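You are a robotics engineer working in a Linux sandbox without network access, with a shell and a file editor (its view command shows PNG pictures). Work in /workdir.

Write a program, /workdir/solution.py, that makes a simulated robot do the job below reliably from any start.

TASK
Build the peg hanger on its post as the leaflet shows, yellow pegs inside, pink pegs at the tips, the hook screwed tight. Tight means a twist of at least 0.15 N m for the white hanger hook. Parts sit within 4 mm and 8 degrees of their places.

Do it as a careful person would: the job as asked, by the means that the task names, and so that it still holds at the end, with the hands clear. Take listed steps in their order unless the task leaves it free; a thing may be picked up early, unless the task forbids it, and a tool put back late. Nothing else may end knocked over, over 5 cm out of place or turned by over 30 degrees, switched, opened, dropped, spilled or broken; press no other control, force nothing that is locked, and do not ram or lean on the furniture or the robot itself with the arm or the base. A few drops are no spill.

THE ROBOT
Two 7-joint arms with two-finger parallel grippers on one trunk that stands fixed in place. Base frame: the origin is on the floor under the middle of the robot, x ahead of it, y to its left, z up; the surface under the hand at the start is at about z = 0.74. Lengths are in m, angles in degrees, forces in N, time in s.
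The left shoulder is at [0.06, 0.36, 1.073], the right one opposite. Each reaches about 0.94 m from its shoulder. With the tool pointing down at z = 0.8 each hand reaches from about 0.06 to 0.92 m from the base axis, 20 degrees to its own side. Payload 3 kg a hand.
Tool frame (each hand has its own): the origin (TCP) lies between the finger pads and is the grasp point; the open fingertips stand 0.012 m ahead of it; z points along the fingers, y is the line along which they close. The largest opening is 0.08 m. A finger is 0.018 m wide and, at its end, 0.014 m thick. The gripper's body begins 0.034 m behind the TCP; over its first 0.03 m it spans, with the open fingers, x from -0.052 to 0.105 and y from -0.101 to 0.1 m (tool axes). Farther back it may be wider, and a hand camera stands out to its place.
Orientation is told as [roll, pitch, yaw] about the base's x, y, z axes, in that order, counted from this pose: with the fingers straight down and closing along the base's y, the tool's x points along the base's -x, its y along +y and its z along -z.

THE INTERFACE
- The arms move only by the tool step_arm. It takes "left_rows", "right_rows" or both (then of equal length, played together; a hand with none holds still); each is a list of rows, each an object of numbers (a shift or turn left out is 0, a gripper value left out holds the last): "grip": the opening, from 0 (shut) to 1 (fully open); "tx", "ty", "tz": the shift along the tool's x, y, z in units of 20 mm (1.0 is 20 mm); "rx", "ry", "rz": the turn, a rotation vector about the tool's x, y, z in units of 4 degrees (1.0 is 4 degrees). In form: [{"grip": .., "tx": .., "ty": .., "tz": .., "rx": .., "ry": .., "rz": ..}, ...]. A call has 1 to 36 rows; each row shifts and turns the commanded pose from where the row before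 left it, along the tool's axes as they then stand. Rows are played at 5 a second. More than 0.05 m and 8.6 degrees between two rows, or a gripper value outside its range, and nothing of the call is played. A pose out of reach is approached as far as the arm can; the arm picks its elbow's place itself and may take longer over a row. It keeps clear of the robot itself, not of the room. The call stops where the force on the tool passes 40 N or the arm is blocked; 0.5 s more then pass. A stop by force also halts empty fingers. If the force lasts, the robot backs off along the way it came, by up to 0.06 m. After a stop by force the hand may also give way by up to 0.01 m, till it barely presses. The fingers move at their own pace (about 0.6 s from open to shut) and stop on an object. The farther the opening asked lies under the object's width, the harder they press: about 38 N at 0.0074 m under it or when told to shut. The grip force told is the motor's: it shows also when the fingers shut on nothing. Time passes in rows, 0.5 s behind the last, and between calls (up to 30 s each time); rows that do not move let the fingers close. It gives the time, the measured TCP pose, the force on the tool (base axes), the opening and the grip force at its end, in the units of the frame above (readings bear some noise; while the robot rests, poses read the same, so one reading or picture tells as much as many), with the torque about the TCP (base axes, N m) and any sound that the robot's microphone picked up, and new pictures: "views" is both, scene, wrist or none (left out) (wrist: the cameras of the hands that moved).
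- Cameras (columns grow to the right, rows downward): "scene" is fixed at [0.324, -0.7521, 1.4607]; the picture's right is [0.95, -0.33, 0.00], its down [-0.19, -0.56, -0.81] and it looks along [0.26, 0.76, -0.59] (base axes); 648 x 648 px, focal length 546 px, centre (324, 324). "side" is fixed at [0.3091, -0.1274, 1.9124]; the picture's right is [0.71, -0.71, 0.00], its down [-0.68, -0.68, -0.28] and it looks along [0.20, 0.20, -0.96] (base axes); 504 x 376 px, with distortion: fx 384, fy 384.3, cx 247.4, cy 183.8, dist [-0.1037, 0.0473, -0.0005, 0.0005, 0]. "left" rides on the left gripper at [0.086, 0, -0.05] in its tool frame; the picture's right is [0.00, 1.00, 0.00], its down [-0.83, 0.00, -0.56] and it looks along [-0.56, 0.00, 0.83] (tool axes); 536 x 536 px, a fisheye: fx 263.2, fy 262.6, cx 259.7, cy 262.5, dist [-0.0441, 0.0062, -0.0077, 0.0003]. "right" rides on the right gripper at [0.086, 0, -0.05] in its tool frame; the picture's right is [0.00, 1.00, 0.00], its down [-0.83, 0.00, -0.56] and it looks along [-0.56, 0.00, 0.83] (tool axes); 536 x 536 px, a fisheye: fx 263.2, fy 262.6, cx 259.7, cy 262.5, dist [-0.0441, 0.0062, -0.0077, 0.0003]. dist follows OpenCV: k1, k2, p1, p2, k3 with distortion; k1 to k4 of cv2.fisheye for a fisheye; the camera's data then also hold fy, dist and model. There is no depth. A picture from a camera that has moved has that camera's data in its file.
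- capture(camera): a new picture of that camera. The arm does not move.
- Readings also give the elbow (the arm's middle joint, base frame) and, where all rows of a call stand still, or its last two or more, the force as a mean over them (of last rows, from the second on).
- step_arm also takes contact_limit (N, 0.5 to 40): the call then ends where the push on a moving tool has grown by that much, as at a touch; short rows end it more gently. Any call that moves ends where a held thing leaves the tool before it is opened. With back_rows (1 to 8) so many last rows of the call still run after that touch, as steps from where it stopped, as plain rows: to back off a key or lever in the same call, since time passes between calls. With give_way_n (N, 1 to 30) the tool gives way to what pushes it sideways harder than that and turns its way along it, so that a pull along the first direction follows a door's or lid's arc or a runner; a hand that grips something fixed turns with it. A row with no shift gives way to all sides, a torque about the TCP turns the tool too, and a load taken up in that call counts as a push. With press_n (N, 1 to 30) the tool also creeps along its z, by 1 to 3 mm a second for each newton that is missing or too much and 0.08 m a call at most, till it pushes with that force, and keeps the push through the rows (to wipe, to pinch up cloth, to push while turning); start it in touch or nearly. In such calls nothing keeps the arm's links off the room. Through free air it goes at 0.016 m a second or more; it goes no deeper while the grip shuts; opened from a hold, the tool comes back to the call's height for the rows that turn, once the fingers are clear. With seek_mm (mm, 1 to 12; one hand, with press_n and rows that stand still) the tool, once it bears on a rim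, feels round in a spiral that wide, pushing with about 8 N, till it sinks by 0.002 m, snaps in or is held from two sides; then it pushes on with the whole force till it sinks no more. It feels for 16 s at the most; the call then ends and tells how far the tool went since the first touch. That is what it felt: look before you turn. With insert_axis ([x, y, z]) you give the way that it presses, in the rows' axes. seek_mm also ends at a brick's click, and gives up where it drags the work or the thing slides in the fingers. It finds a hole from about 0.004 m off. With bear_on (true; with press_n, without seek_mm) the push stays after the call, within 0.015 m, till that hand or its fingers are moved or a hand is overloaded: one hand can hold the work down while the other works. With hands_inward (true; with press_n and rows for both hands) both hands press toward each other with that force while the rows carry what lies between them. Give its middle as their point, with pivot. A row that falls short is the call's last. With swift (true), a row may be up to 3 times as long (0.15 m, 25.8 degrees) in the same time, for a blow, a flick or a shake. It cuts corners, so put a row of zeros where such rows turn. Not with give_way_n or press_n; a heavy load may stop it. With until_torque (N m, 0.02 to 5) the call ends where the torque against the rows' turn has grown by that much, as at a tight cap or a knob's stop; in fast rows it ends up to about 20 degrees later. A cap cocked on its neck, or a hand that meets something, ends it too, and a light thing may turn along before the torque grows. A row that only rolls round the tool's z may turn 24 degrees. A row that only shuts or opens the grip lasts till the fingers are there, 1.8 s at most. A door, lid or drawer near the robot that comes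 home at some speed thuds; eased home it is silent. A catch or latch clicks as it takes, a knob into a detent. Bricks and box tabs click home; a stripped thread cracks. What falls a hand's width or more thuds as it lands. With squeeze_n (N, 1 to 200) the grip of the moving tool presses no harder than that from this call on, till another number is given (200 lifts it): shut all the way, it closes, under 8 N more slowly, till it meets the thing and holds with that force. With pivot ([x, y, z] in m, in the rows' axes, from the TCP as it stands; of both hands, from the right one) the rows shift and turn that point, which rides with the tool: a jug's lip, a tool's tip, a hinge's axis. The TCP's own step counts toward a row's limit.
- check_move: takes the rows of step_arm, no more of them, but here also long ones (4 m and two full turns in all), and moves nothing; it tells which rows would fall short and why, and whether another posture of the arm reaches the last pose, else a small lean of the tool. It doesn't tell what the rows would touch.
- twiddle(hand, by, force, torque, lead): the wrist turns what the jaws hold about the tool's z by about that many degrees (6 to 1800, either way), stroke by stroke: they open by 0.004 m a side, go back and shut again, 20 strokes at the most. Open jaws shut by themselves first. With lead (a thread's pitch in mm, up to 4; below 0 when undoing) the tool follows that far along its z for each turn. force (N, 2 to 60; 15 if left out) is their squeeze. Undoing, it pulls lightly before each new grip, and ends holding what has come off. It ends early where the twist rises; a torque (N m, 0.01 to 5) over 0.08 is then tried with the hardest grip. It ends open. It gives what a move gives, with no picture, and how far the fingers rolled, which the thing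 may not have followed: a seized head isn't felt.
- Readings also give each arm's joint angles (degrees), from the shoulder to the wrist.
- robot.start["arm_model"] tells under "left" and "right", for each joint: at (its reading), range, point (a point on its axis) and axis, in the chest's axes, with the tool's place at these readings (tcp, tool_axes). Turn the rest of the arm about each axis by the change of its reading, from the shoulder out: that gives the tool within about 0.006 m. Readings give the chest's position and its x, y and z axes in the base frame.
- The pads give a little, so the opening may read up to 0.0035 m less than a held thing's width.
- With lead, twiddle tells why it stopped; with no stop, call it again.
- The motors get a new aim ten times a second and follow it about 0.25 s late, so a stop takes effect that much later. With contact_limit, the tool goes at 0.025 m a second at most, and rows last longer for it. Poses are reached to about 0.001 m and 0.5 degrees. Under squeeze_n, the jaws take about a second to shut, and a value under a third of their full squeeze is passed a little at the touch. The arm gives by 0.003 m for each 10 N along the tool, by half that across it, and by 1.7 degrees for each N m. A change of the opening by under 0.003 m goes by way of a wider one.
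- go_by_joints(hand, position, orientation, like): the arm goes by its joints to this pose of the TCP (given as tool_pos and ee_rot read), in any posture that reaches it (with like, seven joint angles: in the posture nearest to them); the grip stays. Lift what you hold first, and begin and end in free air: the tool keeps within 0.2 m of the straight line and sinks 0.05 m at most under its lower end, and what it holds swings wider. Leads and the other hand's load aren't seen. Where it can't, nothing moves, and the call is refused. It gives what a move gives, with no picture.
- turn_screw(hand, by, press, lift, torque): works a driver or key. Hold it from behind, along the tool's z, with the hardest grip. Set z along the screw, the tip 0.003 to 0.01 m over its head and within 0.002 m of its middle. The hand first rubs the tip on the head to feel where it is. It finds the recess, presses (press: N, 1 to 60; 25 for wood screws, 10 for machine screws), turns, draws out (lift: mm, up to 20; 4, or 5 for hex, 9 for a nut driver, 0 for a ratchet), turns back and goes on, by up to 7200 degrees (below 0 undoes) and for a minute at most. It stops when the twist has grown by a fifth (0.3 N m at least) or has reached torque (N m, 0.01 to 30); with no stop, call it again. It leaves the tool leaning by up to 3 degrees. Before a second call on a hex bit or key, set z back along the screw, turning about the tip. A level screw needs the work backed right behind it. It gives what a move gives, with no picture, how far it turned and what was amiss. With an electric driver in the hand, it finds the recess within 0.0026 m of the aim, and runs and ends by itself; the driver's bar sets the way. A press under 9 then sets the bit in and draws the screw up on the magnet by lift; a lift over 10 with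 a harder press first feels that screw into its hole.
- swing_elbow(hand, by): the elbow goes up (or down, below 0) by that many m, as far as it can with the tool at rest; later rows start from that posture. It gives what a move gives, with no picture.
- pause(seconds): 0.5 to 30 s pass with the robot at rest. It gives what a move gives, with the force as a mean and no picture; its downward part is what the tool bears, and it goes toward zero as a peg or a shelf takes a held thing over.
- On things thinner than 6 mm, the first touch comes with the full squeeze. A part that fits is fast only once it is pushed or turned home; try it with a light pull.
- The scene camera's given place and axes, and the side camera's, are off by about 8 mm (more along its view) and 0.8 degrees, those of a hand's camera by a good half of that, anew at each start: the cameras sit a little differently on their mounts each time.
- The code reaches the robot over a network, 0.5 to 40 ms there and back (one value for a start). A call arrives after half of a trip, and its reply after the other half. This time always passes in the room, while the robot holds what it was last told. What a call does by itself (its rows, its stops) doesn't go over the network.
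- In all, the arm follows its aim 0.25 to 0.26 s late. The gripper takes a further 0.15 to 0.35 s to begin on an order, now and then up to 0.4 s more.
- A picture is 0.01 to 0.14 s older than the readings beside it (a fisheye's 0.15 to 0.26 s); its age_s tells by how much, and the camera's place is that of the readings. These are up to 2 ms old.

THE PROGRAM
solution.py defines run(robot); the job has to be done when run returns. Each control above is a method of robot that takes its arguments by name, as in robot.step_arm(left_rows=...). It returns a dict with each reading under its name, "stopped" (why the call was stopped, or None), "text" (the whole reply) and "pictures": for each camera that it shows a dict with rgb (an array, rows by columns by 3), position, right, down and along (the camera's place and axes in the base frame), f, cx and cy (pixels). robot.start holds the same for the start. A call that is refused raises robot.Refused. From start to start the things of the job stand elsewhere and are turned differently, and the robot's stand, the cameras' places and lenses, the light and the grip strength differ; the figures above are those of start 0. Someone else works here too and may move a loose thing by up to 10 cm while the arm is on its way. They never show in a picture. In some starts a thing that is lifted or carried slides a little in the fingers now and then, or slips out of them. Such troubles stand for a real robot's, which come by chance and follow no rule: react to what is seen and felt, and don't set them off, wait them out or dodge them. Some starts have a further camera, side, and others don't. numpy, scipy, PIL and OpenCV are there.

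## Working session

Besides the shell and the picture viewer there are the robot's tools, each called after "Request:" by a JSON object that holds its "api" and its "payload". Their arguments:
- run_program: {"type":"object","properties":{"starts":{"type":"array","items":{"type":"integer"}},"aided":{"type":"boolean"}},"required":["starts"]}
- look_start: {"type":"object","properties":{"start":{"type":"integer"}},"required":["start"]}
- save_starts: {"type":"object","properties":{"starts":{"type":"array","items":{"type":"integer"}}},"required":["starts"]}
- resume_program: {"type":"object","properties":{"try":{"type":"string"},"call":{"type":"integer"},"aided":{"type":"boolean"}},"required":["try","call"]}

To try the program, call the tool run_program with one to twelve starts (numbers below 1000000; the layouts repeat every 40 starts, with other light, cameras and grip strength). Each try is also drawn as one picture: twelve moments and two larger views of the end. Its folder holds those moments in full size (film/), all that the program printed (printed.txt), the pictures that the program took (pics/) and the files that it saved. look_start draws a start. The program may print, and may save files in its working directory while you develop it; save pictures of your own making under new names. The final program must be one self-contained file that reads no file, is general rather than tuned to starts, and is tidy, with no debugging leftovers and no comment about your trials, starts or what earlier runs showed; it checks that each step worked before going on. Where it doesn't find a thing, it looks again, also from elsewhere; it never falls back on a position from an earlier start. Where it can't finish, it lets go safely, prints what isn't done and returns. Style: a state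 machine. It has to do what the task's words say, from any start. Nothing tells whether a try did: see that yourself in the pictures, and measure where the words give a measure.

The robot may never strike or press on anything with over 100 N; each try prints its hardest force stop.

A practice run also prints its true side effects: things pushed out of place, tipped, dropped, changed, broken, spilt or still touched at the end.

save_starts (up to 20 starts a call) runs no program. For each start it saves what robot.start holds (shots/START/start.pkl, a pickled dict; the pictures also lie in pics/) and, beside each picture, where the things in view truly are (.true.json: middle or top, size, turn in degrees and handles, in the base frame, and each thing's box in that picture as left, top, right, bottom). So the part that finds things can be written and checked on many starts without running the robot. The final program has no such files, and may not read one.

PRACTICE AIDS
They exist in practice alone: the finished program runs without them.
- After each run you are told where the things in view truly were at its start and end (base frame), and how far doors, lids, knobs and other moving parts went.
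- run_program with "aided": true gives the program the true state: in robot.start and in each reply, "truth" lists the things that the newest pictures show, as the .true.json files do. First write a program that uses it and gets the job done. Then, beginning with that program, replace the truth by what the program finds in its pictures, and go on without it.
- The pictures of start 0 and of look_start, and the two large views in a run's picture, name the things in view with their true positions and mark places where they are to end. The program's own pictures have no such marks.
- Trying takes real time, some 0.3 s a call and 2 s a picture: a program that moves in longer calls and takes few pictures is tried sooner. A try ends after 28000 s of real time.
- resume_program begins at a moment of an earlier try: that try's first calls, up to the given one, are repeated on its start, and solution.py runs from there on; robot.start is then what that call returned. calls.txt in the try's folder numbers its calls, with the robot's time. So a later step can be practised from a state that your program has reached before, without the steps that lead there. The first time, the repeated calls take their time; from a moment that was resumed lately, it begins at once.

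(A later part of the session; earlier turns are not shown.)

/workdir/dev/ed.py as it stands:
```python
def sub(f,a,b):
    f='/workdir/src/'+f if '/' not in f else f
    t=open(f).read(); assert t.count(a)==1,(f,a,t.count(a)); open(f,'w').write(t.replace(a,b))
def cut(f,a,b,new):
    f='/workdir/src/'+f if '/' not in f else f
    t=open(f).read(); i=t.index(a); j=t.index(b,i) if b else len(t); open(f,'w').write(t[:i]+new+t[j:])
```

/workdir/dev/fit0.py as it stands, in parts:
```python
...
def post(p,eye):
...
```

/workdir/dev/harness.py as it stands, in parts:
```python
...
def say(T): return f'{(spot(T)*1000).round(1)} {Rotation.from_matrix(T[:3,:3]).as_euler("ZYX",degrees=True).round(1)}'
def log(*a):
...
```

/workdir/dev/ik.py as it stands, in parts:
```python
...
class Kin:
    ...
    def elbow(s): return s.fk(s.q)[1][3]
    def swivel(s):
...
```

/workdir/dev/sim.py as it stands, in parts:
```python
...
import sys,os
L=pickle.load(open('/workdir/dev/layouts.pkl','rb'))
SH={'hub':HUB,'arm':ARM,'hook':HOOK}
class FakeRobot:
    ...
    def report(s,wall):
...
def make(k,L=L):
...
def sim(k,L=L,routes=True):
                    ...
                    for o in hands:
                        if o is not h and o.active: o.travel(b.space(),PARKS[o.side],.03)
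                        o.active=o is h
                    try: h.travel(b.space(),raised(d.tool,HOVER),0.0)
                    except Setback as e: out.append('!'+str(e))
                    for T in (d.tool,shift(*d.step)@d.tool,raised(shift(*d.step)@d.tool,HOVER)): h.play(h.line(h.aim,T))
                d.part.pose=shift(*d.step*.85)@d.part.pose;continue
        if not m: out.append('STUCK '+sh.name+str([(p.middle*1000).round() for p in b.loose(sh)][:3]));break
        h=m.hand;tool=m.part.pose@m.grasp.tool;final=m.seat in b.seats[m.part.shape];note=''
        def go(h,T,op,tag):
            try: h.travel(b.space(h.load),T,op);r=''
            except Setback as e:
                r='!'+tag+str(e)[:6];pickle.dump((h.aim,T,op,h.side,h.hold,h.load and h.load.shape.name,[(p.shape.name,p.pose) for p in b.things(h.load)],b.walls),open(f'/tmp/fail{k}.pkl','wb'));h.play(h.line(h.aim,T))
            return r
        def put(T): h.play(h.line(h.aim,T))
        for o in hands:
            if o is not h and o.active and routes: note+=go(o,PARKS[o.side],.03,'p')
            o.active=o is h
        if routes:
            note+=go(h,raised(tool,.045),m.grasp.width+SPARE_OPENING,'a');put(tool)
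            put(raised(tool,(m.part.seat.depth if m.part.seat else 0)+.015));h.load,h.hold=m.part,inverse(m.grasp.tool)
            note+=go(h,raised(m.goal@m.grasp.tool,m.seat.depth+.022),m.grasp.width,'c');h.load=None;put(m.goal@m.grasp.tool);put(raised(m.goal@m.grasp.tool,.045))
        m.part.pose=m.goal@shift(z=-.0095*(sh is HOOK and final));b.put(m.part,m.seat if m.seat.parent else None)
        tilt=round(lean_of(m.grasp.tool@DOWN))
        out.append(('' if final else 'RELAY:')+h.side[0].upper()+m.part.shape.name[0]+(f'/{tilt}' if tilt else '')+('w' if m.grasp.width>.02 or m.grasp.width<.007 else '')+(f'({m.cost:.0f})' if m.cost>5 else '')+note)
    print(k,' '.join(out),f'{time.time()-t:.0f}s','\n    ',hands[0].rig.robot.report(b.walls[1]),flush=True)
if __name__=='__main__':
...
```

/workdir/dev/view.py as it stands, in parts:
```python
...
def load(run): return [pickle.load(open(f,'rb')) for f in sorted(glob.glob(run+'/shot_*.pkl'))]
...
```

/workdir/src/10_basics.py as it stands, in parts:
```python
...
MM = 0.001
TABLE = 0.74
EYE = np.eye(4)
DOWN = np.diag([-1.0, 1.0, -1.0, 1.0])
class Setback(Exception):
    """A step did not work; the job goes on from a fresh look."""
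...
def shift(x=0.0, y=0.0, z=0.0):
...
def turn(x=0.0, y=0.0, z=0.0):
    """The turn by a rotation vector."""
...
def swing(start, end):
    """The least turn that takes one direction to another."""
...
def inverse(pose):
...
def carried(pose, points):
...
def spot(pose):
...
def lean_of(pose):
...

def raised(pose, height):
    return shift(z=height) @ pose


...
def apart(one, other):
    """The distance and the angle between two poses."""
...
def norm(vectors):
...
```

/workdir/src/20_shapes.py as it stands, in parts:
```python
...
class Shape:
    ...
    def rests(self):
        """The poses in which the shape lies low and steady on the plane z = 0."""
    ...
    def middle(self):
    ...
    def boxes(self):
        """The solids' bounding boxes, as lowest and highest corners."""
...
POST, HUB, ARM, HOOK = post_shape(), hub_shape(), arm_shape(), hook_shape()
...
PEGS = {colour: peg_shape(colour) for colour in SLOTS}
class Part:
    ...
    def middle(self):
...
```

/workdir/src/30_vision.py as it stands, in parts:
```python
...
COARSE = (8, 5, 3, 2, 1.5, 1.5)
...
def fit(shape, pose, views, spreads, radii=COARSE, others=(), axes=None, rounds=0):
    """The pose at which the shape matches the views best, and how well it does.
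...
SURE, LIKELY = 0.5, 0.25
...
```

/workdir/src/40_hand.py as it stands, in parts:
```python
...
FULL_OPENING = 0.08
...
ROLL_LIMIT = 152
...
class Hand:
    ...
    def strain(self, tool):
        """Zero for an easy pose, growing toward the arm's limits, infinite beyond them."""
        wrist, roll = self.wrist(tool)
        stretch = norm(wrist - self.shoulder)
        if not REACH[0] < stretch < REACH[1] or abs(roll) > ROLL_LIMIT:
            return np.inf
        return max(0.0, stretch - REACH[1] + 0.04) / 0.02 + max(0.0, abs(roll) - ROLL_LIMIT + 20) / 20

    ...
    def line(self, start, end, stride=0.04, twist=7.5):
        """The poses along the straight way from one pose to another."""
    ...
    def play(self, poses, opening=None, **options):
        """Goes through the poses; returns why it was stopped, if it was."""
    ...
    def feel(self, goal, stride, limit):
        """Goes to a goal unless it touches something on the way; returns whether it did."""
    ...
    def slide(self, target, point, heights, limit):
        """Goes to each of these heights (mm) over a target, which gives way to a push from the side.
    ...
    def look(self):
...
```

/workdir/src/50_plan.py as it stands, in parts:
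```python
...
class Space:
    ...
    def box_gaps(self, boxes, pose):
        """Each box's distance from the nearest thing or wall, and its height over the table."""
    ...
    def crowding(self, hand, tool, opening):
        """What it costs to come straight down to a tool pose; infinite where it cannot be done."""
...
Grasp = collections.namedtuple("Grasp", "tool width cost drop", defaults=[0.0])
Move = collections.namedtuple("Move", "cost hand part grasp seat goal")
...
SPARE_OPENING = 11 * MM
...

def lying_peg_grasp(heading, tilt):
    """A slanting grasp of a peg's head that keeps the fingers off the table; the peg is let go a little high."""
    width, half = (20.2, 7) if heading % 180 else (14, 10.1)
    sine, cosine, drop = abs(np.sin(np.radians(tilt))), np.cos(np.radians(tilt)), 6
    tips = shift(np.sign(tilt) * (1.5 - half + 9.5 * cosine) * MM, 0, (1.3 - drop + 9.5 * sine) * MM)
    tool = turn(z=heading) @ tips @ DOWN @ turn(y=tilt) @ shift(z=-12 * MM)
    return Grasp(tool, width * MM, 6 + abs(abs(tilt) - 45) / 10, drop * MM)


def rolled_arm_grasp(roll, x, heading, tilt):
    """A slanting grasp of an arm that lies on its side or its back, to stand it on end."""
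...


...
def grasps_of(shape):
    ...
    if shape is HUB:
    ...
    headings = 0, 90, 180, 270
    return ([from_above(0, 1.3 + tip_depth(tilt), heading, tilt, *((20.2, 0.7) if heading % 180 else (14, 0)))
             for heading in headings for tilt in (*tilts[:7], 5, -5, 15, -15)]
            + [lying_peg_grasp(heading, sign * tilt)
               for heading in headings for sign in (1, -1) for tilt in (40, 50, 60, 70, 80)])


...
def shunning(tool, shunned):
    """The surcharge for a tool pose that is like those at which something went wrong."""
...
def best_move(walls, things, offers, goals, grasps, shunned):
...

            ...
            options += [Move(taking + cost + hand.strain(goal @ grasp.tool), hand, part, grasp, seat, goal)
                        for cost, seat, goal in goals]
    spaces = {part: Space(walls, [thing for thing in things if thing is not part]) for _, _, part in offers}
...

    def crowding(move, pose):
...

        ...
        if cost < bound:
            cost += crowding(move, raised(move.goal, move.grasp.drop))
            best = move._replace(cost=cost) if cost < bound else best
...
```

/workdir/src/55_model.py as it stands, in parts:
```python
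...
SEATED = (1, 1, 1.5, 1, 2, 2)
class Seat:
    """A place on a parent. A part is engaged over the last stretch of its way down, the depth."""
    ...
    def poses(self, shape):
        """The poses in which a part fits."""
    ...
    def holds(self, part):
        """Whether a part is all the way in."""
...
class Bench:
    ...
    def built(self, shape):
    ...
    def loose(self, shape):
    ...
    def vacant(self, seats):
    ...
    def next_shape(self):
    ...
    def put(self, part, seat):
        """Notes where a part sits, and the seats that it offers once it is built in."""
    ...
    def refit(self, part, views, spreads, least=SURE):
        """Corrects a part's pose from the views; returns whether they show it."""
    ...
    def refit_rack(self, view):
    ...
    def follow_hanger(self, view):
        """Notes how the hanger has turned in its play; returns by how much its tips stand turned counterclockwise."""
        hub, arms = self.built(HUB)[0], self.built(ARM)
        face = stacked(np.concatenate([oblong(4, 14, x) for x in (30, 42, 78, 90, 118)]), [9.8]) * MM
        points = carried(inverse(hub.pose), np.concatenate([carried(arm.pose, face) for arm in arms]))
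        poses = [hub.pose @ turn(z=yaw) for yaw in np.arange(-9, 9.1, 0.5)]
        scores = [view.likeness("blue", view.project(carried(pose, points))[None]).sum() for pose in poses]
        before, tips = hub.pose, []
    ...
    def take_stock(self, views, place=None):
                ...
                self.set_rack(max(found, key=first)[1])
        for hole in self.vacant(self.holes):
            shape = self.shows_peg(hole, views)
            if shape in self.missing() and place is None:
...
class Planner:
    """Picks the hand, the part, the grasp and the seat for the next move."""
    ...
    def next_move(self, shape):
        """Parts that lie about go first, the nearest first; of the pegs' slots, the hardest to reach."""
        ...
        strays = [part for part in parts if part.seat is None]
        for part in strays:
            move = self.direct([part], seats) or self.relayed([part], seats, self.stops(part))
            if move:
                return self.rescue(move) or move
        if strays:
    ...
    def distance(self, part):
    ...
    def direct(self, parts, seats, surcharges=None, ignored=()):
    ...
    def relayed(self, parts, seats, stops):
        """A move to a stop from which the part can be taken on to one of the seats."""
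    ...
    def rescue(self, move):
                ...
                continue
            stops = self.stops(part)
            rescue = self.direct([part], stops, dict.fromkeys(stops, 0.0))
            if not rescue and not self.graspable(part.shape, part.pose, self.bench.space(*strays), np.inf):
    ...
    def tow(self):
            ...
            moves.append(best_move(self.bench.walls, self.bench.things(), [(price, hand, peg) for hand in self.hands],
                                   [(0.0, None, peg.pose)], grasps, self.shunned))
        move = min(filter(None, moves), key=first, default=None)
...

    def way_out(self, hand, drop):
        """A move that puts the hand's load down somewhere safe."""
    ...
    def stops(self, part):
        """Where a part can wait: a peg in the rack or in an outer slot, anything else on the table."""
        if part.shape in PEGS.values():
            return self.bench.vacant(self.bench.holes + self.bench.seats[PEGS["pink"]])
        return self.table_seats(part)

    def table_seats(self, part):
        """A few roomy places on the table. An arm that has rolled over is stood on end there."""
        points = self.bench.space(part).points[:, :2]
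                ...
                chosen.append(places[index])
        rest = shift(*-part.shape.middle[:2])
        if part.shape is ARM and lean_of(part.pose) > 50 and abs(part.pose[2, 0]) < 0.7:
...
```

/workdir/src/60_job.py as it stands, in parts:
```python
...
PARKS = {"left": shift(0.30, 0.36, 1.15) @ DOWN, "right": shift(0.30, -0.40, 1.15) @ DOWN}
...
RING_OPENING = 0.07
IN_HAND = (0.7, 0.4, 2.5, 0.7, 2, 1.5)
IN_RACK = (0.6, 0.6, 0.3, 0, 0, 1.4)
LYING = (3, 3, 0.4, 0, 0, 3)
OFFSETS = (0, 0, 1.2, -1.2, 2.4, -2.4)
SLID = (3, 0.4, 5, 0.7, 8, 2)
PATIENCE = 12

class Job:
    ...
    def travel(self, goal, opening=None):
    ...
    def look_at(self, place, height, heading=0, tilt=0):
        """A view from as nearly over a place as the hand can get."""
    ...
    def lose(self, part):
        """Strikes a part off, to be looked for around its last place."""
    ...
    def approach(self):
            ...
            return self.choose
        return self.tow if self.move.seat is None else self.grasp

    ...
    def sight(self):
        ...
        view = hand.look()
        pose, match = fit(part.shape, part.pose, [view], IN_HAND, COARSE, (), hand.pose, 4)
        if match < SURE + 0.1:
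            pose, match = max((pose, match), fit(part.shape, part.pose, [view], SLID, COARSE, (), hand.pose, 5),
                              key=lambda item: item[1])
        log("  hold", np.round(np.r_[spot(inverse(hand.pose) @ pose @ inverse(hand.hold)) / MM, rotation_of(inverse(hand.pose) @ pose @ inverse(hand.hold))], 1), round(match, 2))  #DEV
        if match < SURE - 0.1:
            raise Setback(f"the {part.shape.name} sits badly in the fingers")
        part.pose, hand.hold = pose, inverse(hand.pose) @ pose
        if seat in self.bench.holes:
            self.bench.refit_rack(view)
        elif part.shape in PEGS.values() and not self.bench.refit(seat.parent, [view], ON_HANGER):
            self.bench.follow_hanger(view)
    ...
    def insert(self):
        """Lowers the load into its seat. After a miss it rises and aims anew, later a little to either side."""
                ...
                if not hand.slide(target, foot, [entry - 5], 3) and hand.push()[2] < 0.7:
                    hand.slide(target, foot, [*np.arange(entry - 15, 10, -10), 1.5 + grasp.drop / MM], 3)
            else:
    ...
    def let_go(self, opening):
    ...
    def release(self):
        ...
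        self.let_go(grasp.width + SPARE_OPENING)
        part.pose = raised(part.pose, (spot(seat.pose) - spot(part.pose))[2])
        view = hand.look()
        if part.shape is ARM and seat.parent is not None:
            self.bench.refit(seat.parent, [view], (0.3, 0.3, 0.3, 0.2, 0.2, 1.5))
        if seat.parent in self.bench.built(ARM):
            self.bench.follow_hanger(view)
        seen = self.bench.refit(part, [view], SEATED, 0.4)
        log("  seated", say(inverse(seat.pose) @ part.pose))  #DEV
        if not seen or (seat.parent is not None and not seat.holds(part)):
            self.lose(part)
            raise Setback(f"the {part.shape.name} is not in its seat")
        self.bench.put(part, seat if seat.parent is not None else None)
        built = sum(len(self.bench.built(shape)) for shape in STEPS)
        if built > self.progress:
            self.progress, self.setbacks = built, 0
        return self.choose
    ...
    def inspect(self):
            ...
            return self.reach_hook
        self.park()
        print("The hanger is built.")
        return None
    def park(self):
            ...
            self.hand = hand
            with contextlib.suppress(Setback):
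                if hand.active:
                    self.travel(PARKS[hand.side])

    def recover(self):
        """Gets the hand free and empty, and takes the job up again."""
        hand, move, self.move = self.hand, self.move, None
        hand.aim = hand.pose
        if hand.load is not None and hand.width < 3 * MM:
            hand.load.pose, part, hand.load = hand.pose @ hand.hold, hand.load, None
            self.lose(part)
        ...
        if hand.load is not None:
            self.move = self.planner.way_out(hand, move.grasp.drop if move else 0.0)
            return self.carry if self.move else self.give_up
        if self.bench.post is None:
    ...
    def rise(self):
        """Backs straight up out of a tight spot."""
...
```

```bash
cd /workdir; cat > /tmp/e4.py <<'EOF'
import sys; sys.path.insert(0,'/workdir/dev')
from ed import *
M='55_model.py';J='60_job.py';P='50_plan.py';H='40_hand.py'
sub('10_basics.py','''def raised(pose, height):''','''def plumbed(tool):
    """A tool pose turned about its origin, by the least angle, to point straight down."""
    return shift(*spot(tool)) @ swing(tool[:3, 2], [0, 0, -1]) @ shift(*-spot(tool)) @ tool


def raised(pose, height):''')
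sub(H,'''or abs(roll) > ROLL_LIMIT:
            return np.inf''','''or abs(roll) > ROLL_LIMIT or lean_of(tool @ DOWN) > 78:
            return np.inf''')
cut(P,'def lying_peg_grasp','def rolled_arm_grasp','''def lying_peg_grasp(heading, tilt):
    """A slanting grasp of a peg's head that keeps the fingers off the table; the peg is let go half way in."""
    width, half = (20.2, 7) if heading % 180 else (14, 10.1)
    sine, cosine = abs(np.sin(np.radians(tilt))), np.cos(np.radians(tilt))
    tips = shift(np.sign(tilt) * (1.5 - half + 9.5 * cosine) * MM, 0, (9.5 * sine - 4.7) * MM)
    tool = turn(z=heading) @ tips @ DOWN @ turn(y=tilt) @ shift(z=-12 * MM)
    return Grasp(tool, width * MM, 6 + abs(abs(tilt) - 45) / 10, 28 * MM)


''')
sub(P,'*((20.2, 0.7) if heading % 180 else (14, 0))','*((20.2, 2.5) if heading % 180 else (14, 0))')
sub(P,'for tilt in (40, 50, 60, 70, 80)])','for tilt in (30, 40, 50, 60, 75, 90)])')
sub(P,'''                        for cost, seat, goal in goals]''','''                        for cost, seat, goal in goals if seat.parent is None or lean_of(grasp.tool @ DOWN) < 62]''')
sub(P,'raised(move.goal, move.grasp.drop))','raised(move.goal, min(move.grasp.drop, move.seat.depth)))')
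# planner
sub(M,'''        for part in strays:
            move = self.direct([part], seats) or self.relayed([part], seats, self.stops(part))
''','''        for part in strays:
            goals = seats + self.bench.vacant(self.bench.holes) * (shape in PEGS.values())
            move = self.direct([part], goals) or self.relayed([part], goals, self.table_seats(part))
''')
sub(M,'''            stops = self.stops(part)
            rescue =''','''            stops = self.table_seats(part)
            rescue =''')
sub(M,'[(0.0, None, peg.pose)], grasps','[(0.0, peg.seat, peg.pose)], grasps')
cut(M,'    def way_out(self','    def table_seats','''    def way_out(self, hand, stops):
        """A move that puts the hand's load down in one of these seats, else on the table."""
        part, space = hand.load, self.bench.space(hand.load)
        grasp, moves = Grasp(inverse(hand.hold), hand.width, 0.0, 28 * MM), []
        for stop in stops + self.table_seats(part):
            for goal in stop.poses(part.shape):
                tool = raised(goal, min(grasp.drop, stop.depth) + 2 * MM) @ grasp.tool
                cost = space.crowding(hand, tool, hand.width + SPARE_OPENING) + 5 * norm(spot(tool) - spot(hand.pose))
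                cost += hand.strain(tool) + shunning(tool, self.shunned) + 4 * (stop.parent is None)
                moves.append(Move(cost, hand, part, grasp, stop, goal))
        return min((move for move in moves if move.cost < np.inf), key=first, default=None)

''')
sub(M,'''        """A few roomy places on the table. An arm that has rolled over is stood on end there."""''','''        """A few roomy places on the table. An arm that has rolled over is stood on end there; a peg lies."""''')
cut(M,'''        rest = shift(*-part.shape.middle[:2])''',None,'''        rest = EYE
        if part.shape is ARM and lean_of(part.pose) > 50 and abs(part.pose[2, 0]) < 0.7:
            rest = shift(z=10.4 * MM) @ turn(y=-90)
        elif part.shape in PEGS.values():
            rest = max(part.shape.rests, key=lambda rest: rest[2, :3] @ part.pose[2, :3])
        rest = shift(*-carried(rest, part.shape.middle)[:2]) @ rest
        return [Seat(None, shift(*place, TABLE) @ turn(z=yaw) @ rest, 0)
                for place in chosen for yaw in range(0, 360, 60 if part.shape in (HUB, HOOK) else 30)]
''')
sub(M,'''        hub, arms = self.built(HUB)[0], self.built(ARM)
''','''        hub, arms = self.built(HUB)[0], self.built(ARM)
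        sight = spot(view.camera) - spot(hub.pose)
        if sight[2] < 0.07 or norm(sight[:2]) > 0.3:
            return 0.0
''')
sub(M,'''        for hole in self.vacant(self.holes):
            shape = self.shows_peg''','''        if self.built(HOOK):
            self.follow_hanger(views[-1])
        for hole in self.vacant(self.holes):
            shape = self.shows_peg''')
# job
sub(J,'IN_HAND = (0.7, 0.4, 2.5, 0.7, 2, 1.5)\n','IN_HAND = (0.5, 0.4, 2.5, 0.7, 1.4, 1.5)\nSLID = (2, 0.4, 6, 0.7, 8, 2)\n')
sub(J,'OFFSETS = (0, 0, 1.2, -1.2, 2.4, -2.4)\nSLID = (3, 0.4, 5, 0.7, 8, 2)\n','OFFSETS = (0, 0, 1, -1, 2, -2, 3, -3, 0.5, -0.5, 1.5, -1.5)\n')
sub(J,'return self.tow if self.move.seat is None else self.grasp','return self.tow if self.move.seat is part.seat else self.grasp')
sub(J,'''        pose, match = fit(part.shape, part.pose, [view], IN_HAND, COARSE, (), hand.pose, 4)
        if match < SURE + 0.1:
            pose, match = max((pose, match), fit(part.shape, part.pose, [view], SLID, COARSE, (), hand.pose, 5),
                              key=lambda item: item[1])
''','''        pose, match = fit(part.shape, part.pose, [view], IN_HAND, COARSE, (), plumbed(hand.pose), 4)
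        if match < SURE + 0.1:
            slid = fit(part.shape, part.pose, [view], SLID, COARSE, (), plumbed(hand.pose), 5)
            pose, match = slid if slid[1] > match + 0.07 else (pose, match)
''')
sub(J,'''        part.pose, hand.hold = pose, inverse(hand.pose) @ pose
        if seat in self.bench.holes:
            self.bench.refit_rack(view)
        elif part.shape in PEGS.values() and not''','''        if not self.tries or apart(pose, part.pose)[0] > 1.5 * MM:
            part.pose, hand.hold = pose, inverse(hand.pose) @ pose
        if seat in self.bench.holes:
            self.bench.refit_rack(view)
        elif seat.parent in self.bench.built(ARM) and not''')
sub(J,'''            if part.shape in PEGS.values():
                enough''','''            if part.shape in PEGS.values() and seat.parent is not None:
                enough''')
sub(J,'''                    hand.slide(target, foot, [*np.arange(entry - 15, 10, -10), 1.5 + grasp.drop / MM], 3)''','''                    last = 1.5 + grasp.drop / MM
                    hand.slide(target, foot, [*np.arange(entry - 15, last + 8, -10), last], 3)''')
cut(J,'''        part.pose = raised(part.pose, (spot(seat.pose) - spot(part.pose))[2])''','''        built = sum(''','''        part.pose = raised(part.pose, (spot(seat.pose) - spot(part.pose))[2])
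        if seat.parent is None:
            return self.choose
        view = self.look_at(spot(seat.pose), 0.97) if lean_of(hand.pose @ DOWN) > 25 else hand.look()
        if part.shape is ARM:
            self.bench.refit(seat.parent, [view], (0.3, 0.3, 0.3, 0.2, 0.2, 1.5))
        if seat.parent in self.bench.built(ARM):
            self.bench.follow_hanger(view)
        seen = self.bench.refit(part, [view], SEATED, 0.4)
        log("  seated", say(inverse(seat.pose) @ part.pose))  #DEV
        if not (seen and seat.holds(part)):
            self.lose(part)
            raise Setback(f"the {part.shape.name} is not in its seat")
        self.bench.put(part, seat)
''')
sub(J,'''            self.move = self.planner.way_out(hand, move.grasp.drop if move else 0.0)
''','''            self.move = self.planner.way_out(hand, self.bench.vacant(self.bench.holes) * (hand.load.shape in PEGS.values()))
''')
cut(J,'''        with contextlib.suppress(Setback):
            if hand.load is not None:
                hand.feel(''','''        self.park()
        undone''','''        with contextlib.suppress(Setback):
            self.rise()
            move = hand.load and hand.load.seat is None and self.planner.way_out(hand, [])
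            if move:
                self.travel(raised(move.goal @ move.grasp.tool, 0.02))
                hand.feel(raised(hand.aim, -0.02), 2 * MM, 3)
        with contextlib.suppress(Setback):
            if hand.load is not None:
                self.let_go(min(hand.width + SPARE_OPENING, FULL_OPENING))
''')
sub('dev/sim.py',"final=m.seat in b.seats[m.part.shape]","final=m.seat in b.seats[m.part.shape];dr=min(m.grasp.drop,m.seat.depth)")
sub('dev/sim.py',"put(m.goal@m.grasp.tool);put(raised(m.goal@m.grasp.tool,.045))","put(raised(m.goal@m.grasp.tool,dr));put(raised(m.goal@m.grasp.tool,.045+dr))")
EOF
python /tmp/e4.py && cd dev && cat > t20.py <<'EOF'
# stray pegs at random places: can the planner bring them home?
from sim import *
def finished(k,rng):
    b,hands=make(k)
    for sh in (HUB,ARM,HOOK):
        for p in b.loose(sh):
            s=b.vacant(b.seats[sh])[0];p.pose=s.pose@shift(z=-.0095*(sh is HOOK));b.put(p,s)
    n=rng.integers(0,12)
    for i in range(n):
        sh=b.next_shape();p=b.loose(sh)[0];S=b.vacant(b.seats[sh]);s=S[rng.integers(len(S))];p.pose=s.pose;b.put(p,s)
    return b,hands
def trial(seed):
    rng=np.random.default_rng(seed);k=seed%20;b,hands=finished(k,rng);sh=b.next_shape();p=b.loose(sh)[0];b.put(p,None)
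    while True:
        u=rng.random();c=spot(b.rack.pose)*(1-u)+spot(b.post.pose)*u+rng.normal(0,.08,3)
        rest=sh.rests[rng.integers(len(sh.rests))]
        p.pose=shift(*c[:2],TABLE)@turn(z=rng.random()*360)@shift(*-carried(rest,sh.middle)[:2])@rest
        if b.space(p).box_gaps(sh.boxes(),p.pose)[0].min()>.004 and norm(p.middle-b.post.middle)>.085 and abs(carried(inverse(b.rack.pose),p.middle)[:2]/[.092,.075]).max()>1: break
    pl=Planner(b,hands);out=[f'{seed} r{pl.distance(p)*1e3:.0f} {(p.middle[:2]*1e3).round()} {"flat" if abs(p.pose[2,1])>.5 else "edge"}'];t=time.time()
    for n in range(8):
        m=pl.next_move(sh)
        if not m: out.append('STUCK');break
        h=m.hand
        for o in hands:
            if o is not h and o.active: o.travel(b.space(),PARKS[o.side],.03)
            o.active=o is h
        def go(T,op):
            try: h.travel(b.space(h.load),T,op)
            except Setback as e: out.append('!'+str(e)[:10]);h.play(h.line(h.aim,T))
        if isinstance(m,Drag):
            out.append(f'drag{(m.step*1e3).round()}');pl.shunned.append(m.tool);p.pose=shift(*m.step*.6)@p.pose;continue
        tool=p.pose@m.grasp.tool;go(raised(tool,.045),m.grasp.width+SPARE_OPENING);h.play(h.line(h.aim,tool));h.play(h.line(h.aim,raised(tool,.012)));h.load,h.hold=p,inverse(m.grasp.tool)
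        G=m.goal@m.grasp.tool;go(raised(G,m.seat.depth+.018),m.grasp.width);h.load=None;dr=min(m.grasp.drop,m.seat.depth);h.play(h.line(h.aim,raised(G,dr)));h.play(h.line(h.aim,raised(G,dr+.045)))
        out.append(f'{h.side[0]}/{lean_of(m.grasp.tool@DOWN):.0f}>'+('table' if m.seat.parent is None else m.seat.parent.shape.name))
        p.pose=m.goal
        if m.seat.parent is not None: break
    print(*out,f'{time.time()-t:.0f}s',hands[0].rig.robot.report(b.walls[1]),flush=True)
for s in range(int(sys.argv[1]),int(sys.argv[2])): trial(s)
EOF
export OMP_NUM_THREADS=1 OPENBLAS_NUM_THREADS=1; (timeout 500 python t20.py 0 14 > s1.txt 2>&1 & timeout 500 python t20.py 14 28 > s2.txt 2>&1; wait); cat s1.txt s2.txt | cut -c1-230
```

```text
0 r112 [758. 204.] flat STUCK 4s  |l wall 636 sw 0 q1 0 marg 0 err 0 |r sw 0 q1 0 marg 0 err 0 | swings 0 dev 0 calls 0
1 r114 [655.  50.] flat STUCK 7s  |l wall 636 sw 0 q1 0 marg 0 err 0 |r sw 0 q1 0 marg 0 err 0 | swings 0 dev 0 calls 0
2 r121 [689. -67.] flat STUCK 9s  |l wall 542 sw 0 q1 0 marg 0 err 0 |r sw 0 q1 0 marg 0 err 0 | swings 0 dev 0 calls 0
3 r287 [401. -74.] edge drag[38. 92.] drag[  0. 100.] drag[28. 28.] l/75>table l/50>arm 30s  |l wall 50 sw 32 q1 57 marg 26 err 0 |r sw 14 q1 11 marg 38 err 0 | swings 5 dev 9 calls 21
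4 r179 [683. -77.] flat STUCK 7s  |l wall 604 sw 0 q1 0 marg 0 err 0 |r sw 0 q1 0 marg 0 err 0 | swings 0 dev 0 calls 0
5 r118 [543.  46.] flat l/50>arm 4s  |l wall 30 sw 56 q1 39 marg 26 err 0 |r sw 13 q1 9 marg 38 err 0 | swings 1 dev 1 calls 9
6 r87 [661. -37.] flat STUCK 7s  |l wall 540 sw 0 q1 0 marg 0 err 0 |r sw 0 q1 0 marg 0 err 0 | swings 0 dev 0 calls 0
7 r246 [ 524. -110.] flat l/40>arm 2s  |l wall 222 sw 8 q1 36 marg 16 err 0 |r sw 9 q1 4 marg 38 err 0 | swings 1 dev 2 calls 12
8 r120 [627. -15.] edge STUCK 7s  |l wall 584 sw 0 q1 0 marg 0 err 0 |r sw 0 q1 0 marg 0 err 0 | swings 0 dev 0 calls 0
9 r133 [735.  40.] flat STUCK 8s  |l wall 650 sw 0 q1 0 marg 0 err 0 |r sw 0 q1 0 marg 0 err 0 | swings 0 dev 0 calls 0
10 r113 [583. -33.] edge STUCK 8s  |l wall 530 sw 0 q1 0 marg 0 err 0 |r sw 0 q1 0 marg 0 err 0 | swings 0 dev 0 calls 0
11 r171 [740. -68.] flat drag[  -0. -100.] r/40>rack 7s  |l wall 213 sw 4 q1 5 marg 38 err 0 |r sw 16 q1 75 marg 11 err 0 | swings 2 dev 8 calls 12
12 r152 [580.  20.] flat STUCK 8s  |l wall 642 sw 0 q1 0 marg 0 err 0 |r sw 0 q1 0 marg 0 err 0 | swings 0 dev 0 calls 0
13 r159 [552.  82.] flat drag[-65. -27.] l/90>table l/50>arm 14s  |l wall 156 sw 41 q1 61 marg 10 err 0 |r sw 12 q1 9 marg 38 err 0 | swings 2 dev 3 calls 18
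14 r424 [ 431. -307.] edge drag[-38.  92.] drag[-15.  37.] drag[ 28. -28.] drag[-15.  37.] drag[ 15. -37.] drag[-15.  37.] drag[ 15. -37.] drag[-15.  37.] 46s  |l wall 542 sw 0 q1 0 marg 0 err 0 |r sw 10 q1 4 marg 38 err 0 | swing
15 r201 [ 748. -148.] edge drag[ 0. 40.] drag[ -0. -40.] drag[ 0. 40.] drag[ -0. -40.] drag[ 0. 40.] drag[ -0. -40.] drag[15. 37.] drag[-15. -37.] 60s  |l wall 130 sw 12 q1 17 marg 38 err 0 |r sw 0 q1 0 marg 0 err 0 | swings 0 dev
16 r269 [767. -97.] edge r/90>table r/50>arm 6s  |l wall 294 sw 2 q1 1 marg 38 err 0 |r sw 35 q1 53 marg 6 err 0 | swings 2 dev 14 calls 18
17 r145 [734.  25.] flat STUCK 8s  |l wall 640 sw 0 q1 0 marg 0 err 0 |r sw 0 q1 0 marg 0 err 0 | swings 0 dev 0 calls 0
18 r126 [568. -36.] flat STUCK 9s  |l wall 538 sw 0 q1 0 marg 0 err 0 |r sw 0 q1 0 marg 0 err 0 | swings 0 dev 0 calls 0
19 r223 [571. -74.] edge l/90>table l/50>arm 7s  |l wall 25 sw 47 q1 120 marg 12 err 0 |r sw 17 q1 15 marg 38 err 0 | swings 11 dev 11 calls 27
20 r84 [647.  67.] edge STUCK 6s  |l wall 636 sw 0 q1 0 marg 0 err 0 |r sw 0 q1 0 marg 0 err 0 | swings 0 dev 0 calls 0
21 r117 [801.  77.] edge STUCK 6s  |l wall 636 sw 0 q1 0 marg 0 err 0 |r sw 0 q1 0 marg 0 err 0 | swings 0 dev 0 calls 0
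22 r123 [735. 147.] flat drag[-27.  65.] drag[-15.  37.] l/50>arm 15s  |l wall 163 sw 13 q1 18 marg 51 err 0 |r sw 17 q1 15 marg 38 err 0 | swings 0 dev 0 calls 7
23 r261 [ 594. -202.] flat drag[ 71. -71.] drag[-15. -37.] r/60>table l/50>rack 26s  |l wall 62 sw 38 q1 101 marg 8 err 0 |r sw 12 q1 36 marg 38 err 0 | swings 8 dev 11 calls 33
24 r188 [649. -77.] flat drag[-92.  38.] drag[-100.    0.] drag[-40.   0.] drag[-37.  15.] l/90>table l/50>rack 43s  |l wall 209 sw 29 q1 32 marg 9 err 0 |r sw 10 q1 6 marg 38 err 0 | swings 0 dev 0 calls 15
25 r110 [553.  25.] flat STUCK 15s  |l wall 526 sw 0 q1 0 marg 0 err 0 |r sw 0 q1 0 marg 0 err 0 | swings 0 dev 0 calls 0
26 r123 [658. -73.] edge STUCK 10s  |l wall 540 sw 0 q1 0 marg 0 err 0 |r sw 0 q1 0 marg 0 err 0 | swings 0 dev 0 calls 0
27 r127 [632. -50.] edge STUCK 8s  |l wall 554 sw 0 q1 0 marg 0 err 0 |r sw 0 q1 0 marg 0 err 0 | swings 0 dev 0 calls 0
```

```bash
cd /workdir/dev; sed -i 's/^for s in range(int(sys.argv\[1\]),int(sys.argv\[2\])): trial(s)/if __name__=="__main__":\n    for s in range(int(sys.argv[1]),int(sys.argv[2])): trial(s)/' t20.py; cat > t21.py <<'EOF'
import t20,sim,lib
from t20 import *
_s=FakeRobot.step_arm;_g=FakeRobot.go_by_joints
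def show(s,tag,h):
    k=s.k[h];T=k.fk(k.q)[0];print('   ',tag,h[0],(spot(T)*1e3).round(),'z',T[:3,2].round(1),'elb',(k.elbow()*1e3).round(),'sw',round(k.swivel()),k.q.round())
def s2(s,**a):
    r=_s(s,**a);h=list(a)[0].split('_')[0];show(s,f'{len(a[h+"_rows"])} rows',h);return r
def g2(s,hand,**a):
    r=_g(s,hand,**a);show(s,'swing',hand);return r
FakeRobot.step_arm=s2;FakeRobot.go_by_joints=g2
for s in map(int,sys.argv[1:]): trial(s)
EOF
OMP_NUM_THREADS=1 python t21.py 5 19 | cut -c1-150
```

```text
    7 rows r [ 300. -400. 1150.] z [-0.  0. -1.] elb [-176. -375. 1299.] sw -13 [  1. -61.  -7. 154.  -6.  87.  -2.]
    27 rows l [508.  48. 802.] z [ 0.6 -0.  -0.8] elb [ 248.  255. 1319.] sw 3 [  26.   27.    7.  128. -113.   22.  -43.]
    2 rows l [508.  48. 757.] z [ 0.6 -0.  -0.8] elb [ 273.  242. 1291.] sw 4 [  26.   34.    8.  125. -120.   24.  -36.]
    1 rows l [508.  48. 769.] z [ 0.6 -0.  -0.8] elb [ 266.  246. 1299.] sw 4 [  26.   32.    8.  126. -118.   24.  -38.]
    2 rows l [508.  48. 847.] z [ 0.6 -0.  -0.8] elb [ 221.  269. 1342.] sw 2 [  27.   20.    6.  132. -105.   20.  -51.]
    swing l [508.  48. 847.] z [ 0.6 -0.  -0.8] elb [ 230.  284. 1341.] sw 6 [  17.   21.   17.  132. -106.   23.  -53.]
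    19 rows l [780. 131. 932.] z [ 0.4 -0.7 -0.6] elb [ 342.  496. 1166.] sw 56 [-39.  66.  64. 100. -35.  15. -40.]
    2 rows l [780. 131. 884.] z [ 0.4 -0.7 -0.6] elb [ 351.  492. 1140.] sw 56 [-37.  71.  60.  98. -36.  12. -41.]
    2 rows l [780. 131. 929.] z [ 0.4 -0.7 -0.6] elb [ 342.  495. 1165.] sw 56 [-39.  67.  63. 100. -35.  15. -40.]
5 r118 [543.  46.] flat l/50>arm 3s  |l wall 30 sw 56 q1 39 marg 26 err 0 |r sw 13 q1 9 marg 38 err 0 | swings 1 dev 1 calls 9
    9 rows r [ 300. -400. 1150.] z [-0.  0. -1.] elb [-176. -392. 1297.] sw -17 [  5. -61.  -9. 154.  -8.  87.   1.]
    15 rows l [ 581. -100.  799.] z [ 0.  -0.1 -1. ] elb [ 301.  210. 1234.] sw 11 [ 27.  46.  15.  94. -15.  37. -19.]
    2 rows l [ 581. -100.  754.] z [ 0.  -0.1 -1. ] elb [ 312.  201. 1207.] sw 11 [ 28.  52.  14.  92. -16.  34. -18.]
    1 rows l [ 581. -100.  766.] z [ 0.  -0.1 -1. ] elb [ 309.  203. 1214.] sw 11 [ 28.  50.  14.  93. -15.  35. -18.]
    21 rows l [401.  90. 772.] z [-0.1  0.  -1. ] elb [ 263.  320. 1326.] sw 14 [  -1.   26.   32.  144.  -33.   21. -119.]
    1 rows l [401.  90. 754.] z [-0.1  0.  -1. ] elb [ 276.  314. 1314.] sw 14 [   2.   29.   28.  142.  -37.   19. -117.]
    2 rows l [401.  90. 799.] z [-0.1  0.  -1. ] elb [ 242.  328. 1342.] sw 13 [  -6.   22.   38.  145.  -28.   24. -123.]
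    6 rows l [396.  90. 803.] z [ 0.6 -0.  -0.8] elb [ 195.  269. 1356.] sw 3 [  29.   15.   10.  147. -115.   26.  -30.]
    2 rows l [396.  90. 758.] z [ 0.6 -0.  -0.8] elb [ 230.  248. 1329.] sw 4 [  29.   24.   11.  144. -122.   30.  -23.]
    1 rows l [396.  90. 770.] z [ 0.6 -0.  -0.8] elb [ 221.  253. 1337.] sw 4 [  29.   22.   10.  145. -121.   29.  -25.]
    1 rows l [396.  90. 809.] z [ 0.6 -0.  -0.8] elb [ 190.  271. 1359.] sw 2 [  29.   14.   10.  148. -114.   26.  -32.]
    swing l [396.  90. 809.] z [ 0.6 -0.  -0.8] elb [ 182.  260. 1359.] sw 0 [  40.   14.   -1.  147. -115.   24.  -30.]
    swing l [396.  90. 809.] z [ 0.6 -0.  -0.8] elb [ 153.  222. 1354.] sw -9 [  71.   17.  -31.  146. -116.   16.  -23.]
    swing l [396.  90. 809.] z [ 0.6 -0.  -0.8] elb [ 106.  165. 1331.] sw -22 [  96.   28.  -55.  142. -125.    5.   -6.]
    swing l [396.  90. 809.] z [ 0.6 -0.  -0.8] elb [  73.  126. 1301.] sw -31 [ 104.   37.  -58.  136. -149.   -2.   27.]
    6 rows l [480. 133. 898.] z [ 0.4 -0.2 -0.9] elb [ 185.  294. 1367.] sw -3 [  37.   11.  -16.  132. -146.  -10.   14.]
    swing l [480. 133. 898.] z [ 0.4 -0.2 -0.9] elb [ 183.  302. 1370.] sw -3 [  36.   10.  -18.  136. -127.   -9.   -8.]
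    swing l [480. 133. 898.] z [ 0.4 -0.2 -0.9] elb [ 183.  324. 1374.] sw 0 [  17.    8.   -1.  141. -107.   -6.  -31.]
    swing l [480. 133. 898.] z [ 0.4 -0.2 -0.9] elb [ 187.  349. 1374.] sw 5 [ -14.    9.   30.  143. -102.   -2.  -40.]
    6 rows l [605. 197. 916.] z [ 0.2 -0.5 -0.8] elb [ 242.  561. 1255.] sw 47 [-65.  50.  72. 133. -40.  21. -89.]
    swing l [605. 197. 916.] z [ 0.2 -0.5 -0.8] elb [ 241.  541. 1275.] sw 42 [-63.  45.  71. 134. -29.  18. -97.]
    swing l [605. 197. 916.] z [ 0.2 -0.5 -0.8] elb [ 236.  484. 1319.] sw 31 [ -56.   34.   68.  135.    6.   15. -122.]
    swing l [605. 197. 916.] z [ 0.2 -0.5 -0.8] elb [ 226.  420. 1348.] sw 19 [ -43.   23.   57.  133.   37.   20. -145.]
    swing l [605. 197. 916.] z [ 0.2 -0.5 -0.8] elb [ 216.  363. 1360.] sw 8 [ -17.   15.   31.  131.   55.   27. -156.]
    5 rows l [710. 251. 932.] z [-0.  -0.8 -0.6] elb [ 295.  413. 1294.] sw 12 [ -20.   34.   22.  101.   46.   59. -120.]
    2 rows l [710. 251. 884.] z [-0.  -0.8 -0.6] elb [ 312.  417. 1272.] sw 13 [ -19.   39.   22.  100.   46.   56. -123.]
    2 rows l [710. 251. 929.] z [-0.  -0.8 -0.6] elb [ 296.  413. 1293.] sw 12 [ -20.   34.   22.  101.   46.   59. -120.]
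19 r223 [571. -74.] edge l/90>table l/50>arm 9s  |l wall 25 sw 47 q1 120 marg 12 err 0 |r sw 17 q1 15 marg 38 err 0 | swings 11 dev 11 calls 27
```

```bash
cd /workdir && wc -l src/* && ls dev && ls runs | tail -20
```

```text
   116 src/10_basics.py
   259 src/20_shapes.py
   398 src/30_vision.py
   295 src/40_hand.py
   237 src/50_plan.py
   378 src/55_model.py
   465 src/60_job.py
  2148 total
a.png
b.png
base.py
build.py
col.py
ed.py
ev.sh
fit0.py
g1.py
harness.py
holds.py
holdviews.py
ik.py
layouts.pkl
lib.py
m_left0.png
m_left1.png
m_right0.png
m_right1.png
m_scene0.png
m_scene1.png
o1.py
p0.pkl
post.py
s1.txt
s2.txt
sim.py
simall.sh
t1.py
t10.py
t11.py
t12.py
t13.py
t14.py
t15.py
t16.py
t17.py
t18.py
t19.py
t2.py
t20.py
t21.py
t3.py
t4.py
t5.py
t6.py
t7.py
t8.py
t9.py
tries.py
view.py
why.py
x_a.py
x_b.py
x_survey.py
016_start1
017_start1
018_start1
019_start1
020_start1
021_start0
021_start12
021_start17
021_start2
021_start7
021_start9
022_start10
022_start13
022_start14
022_start16
022_start3
022_start4
022_start5
022_start6
023_start2
```

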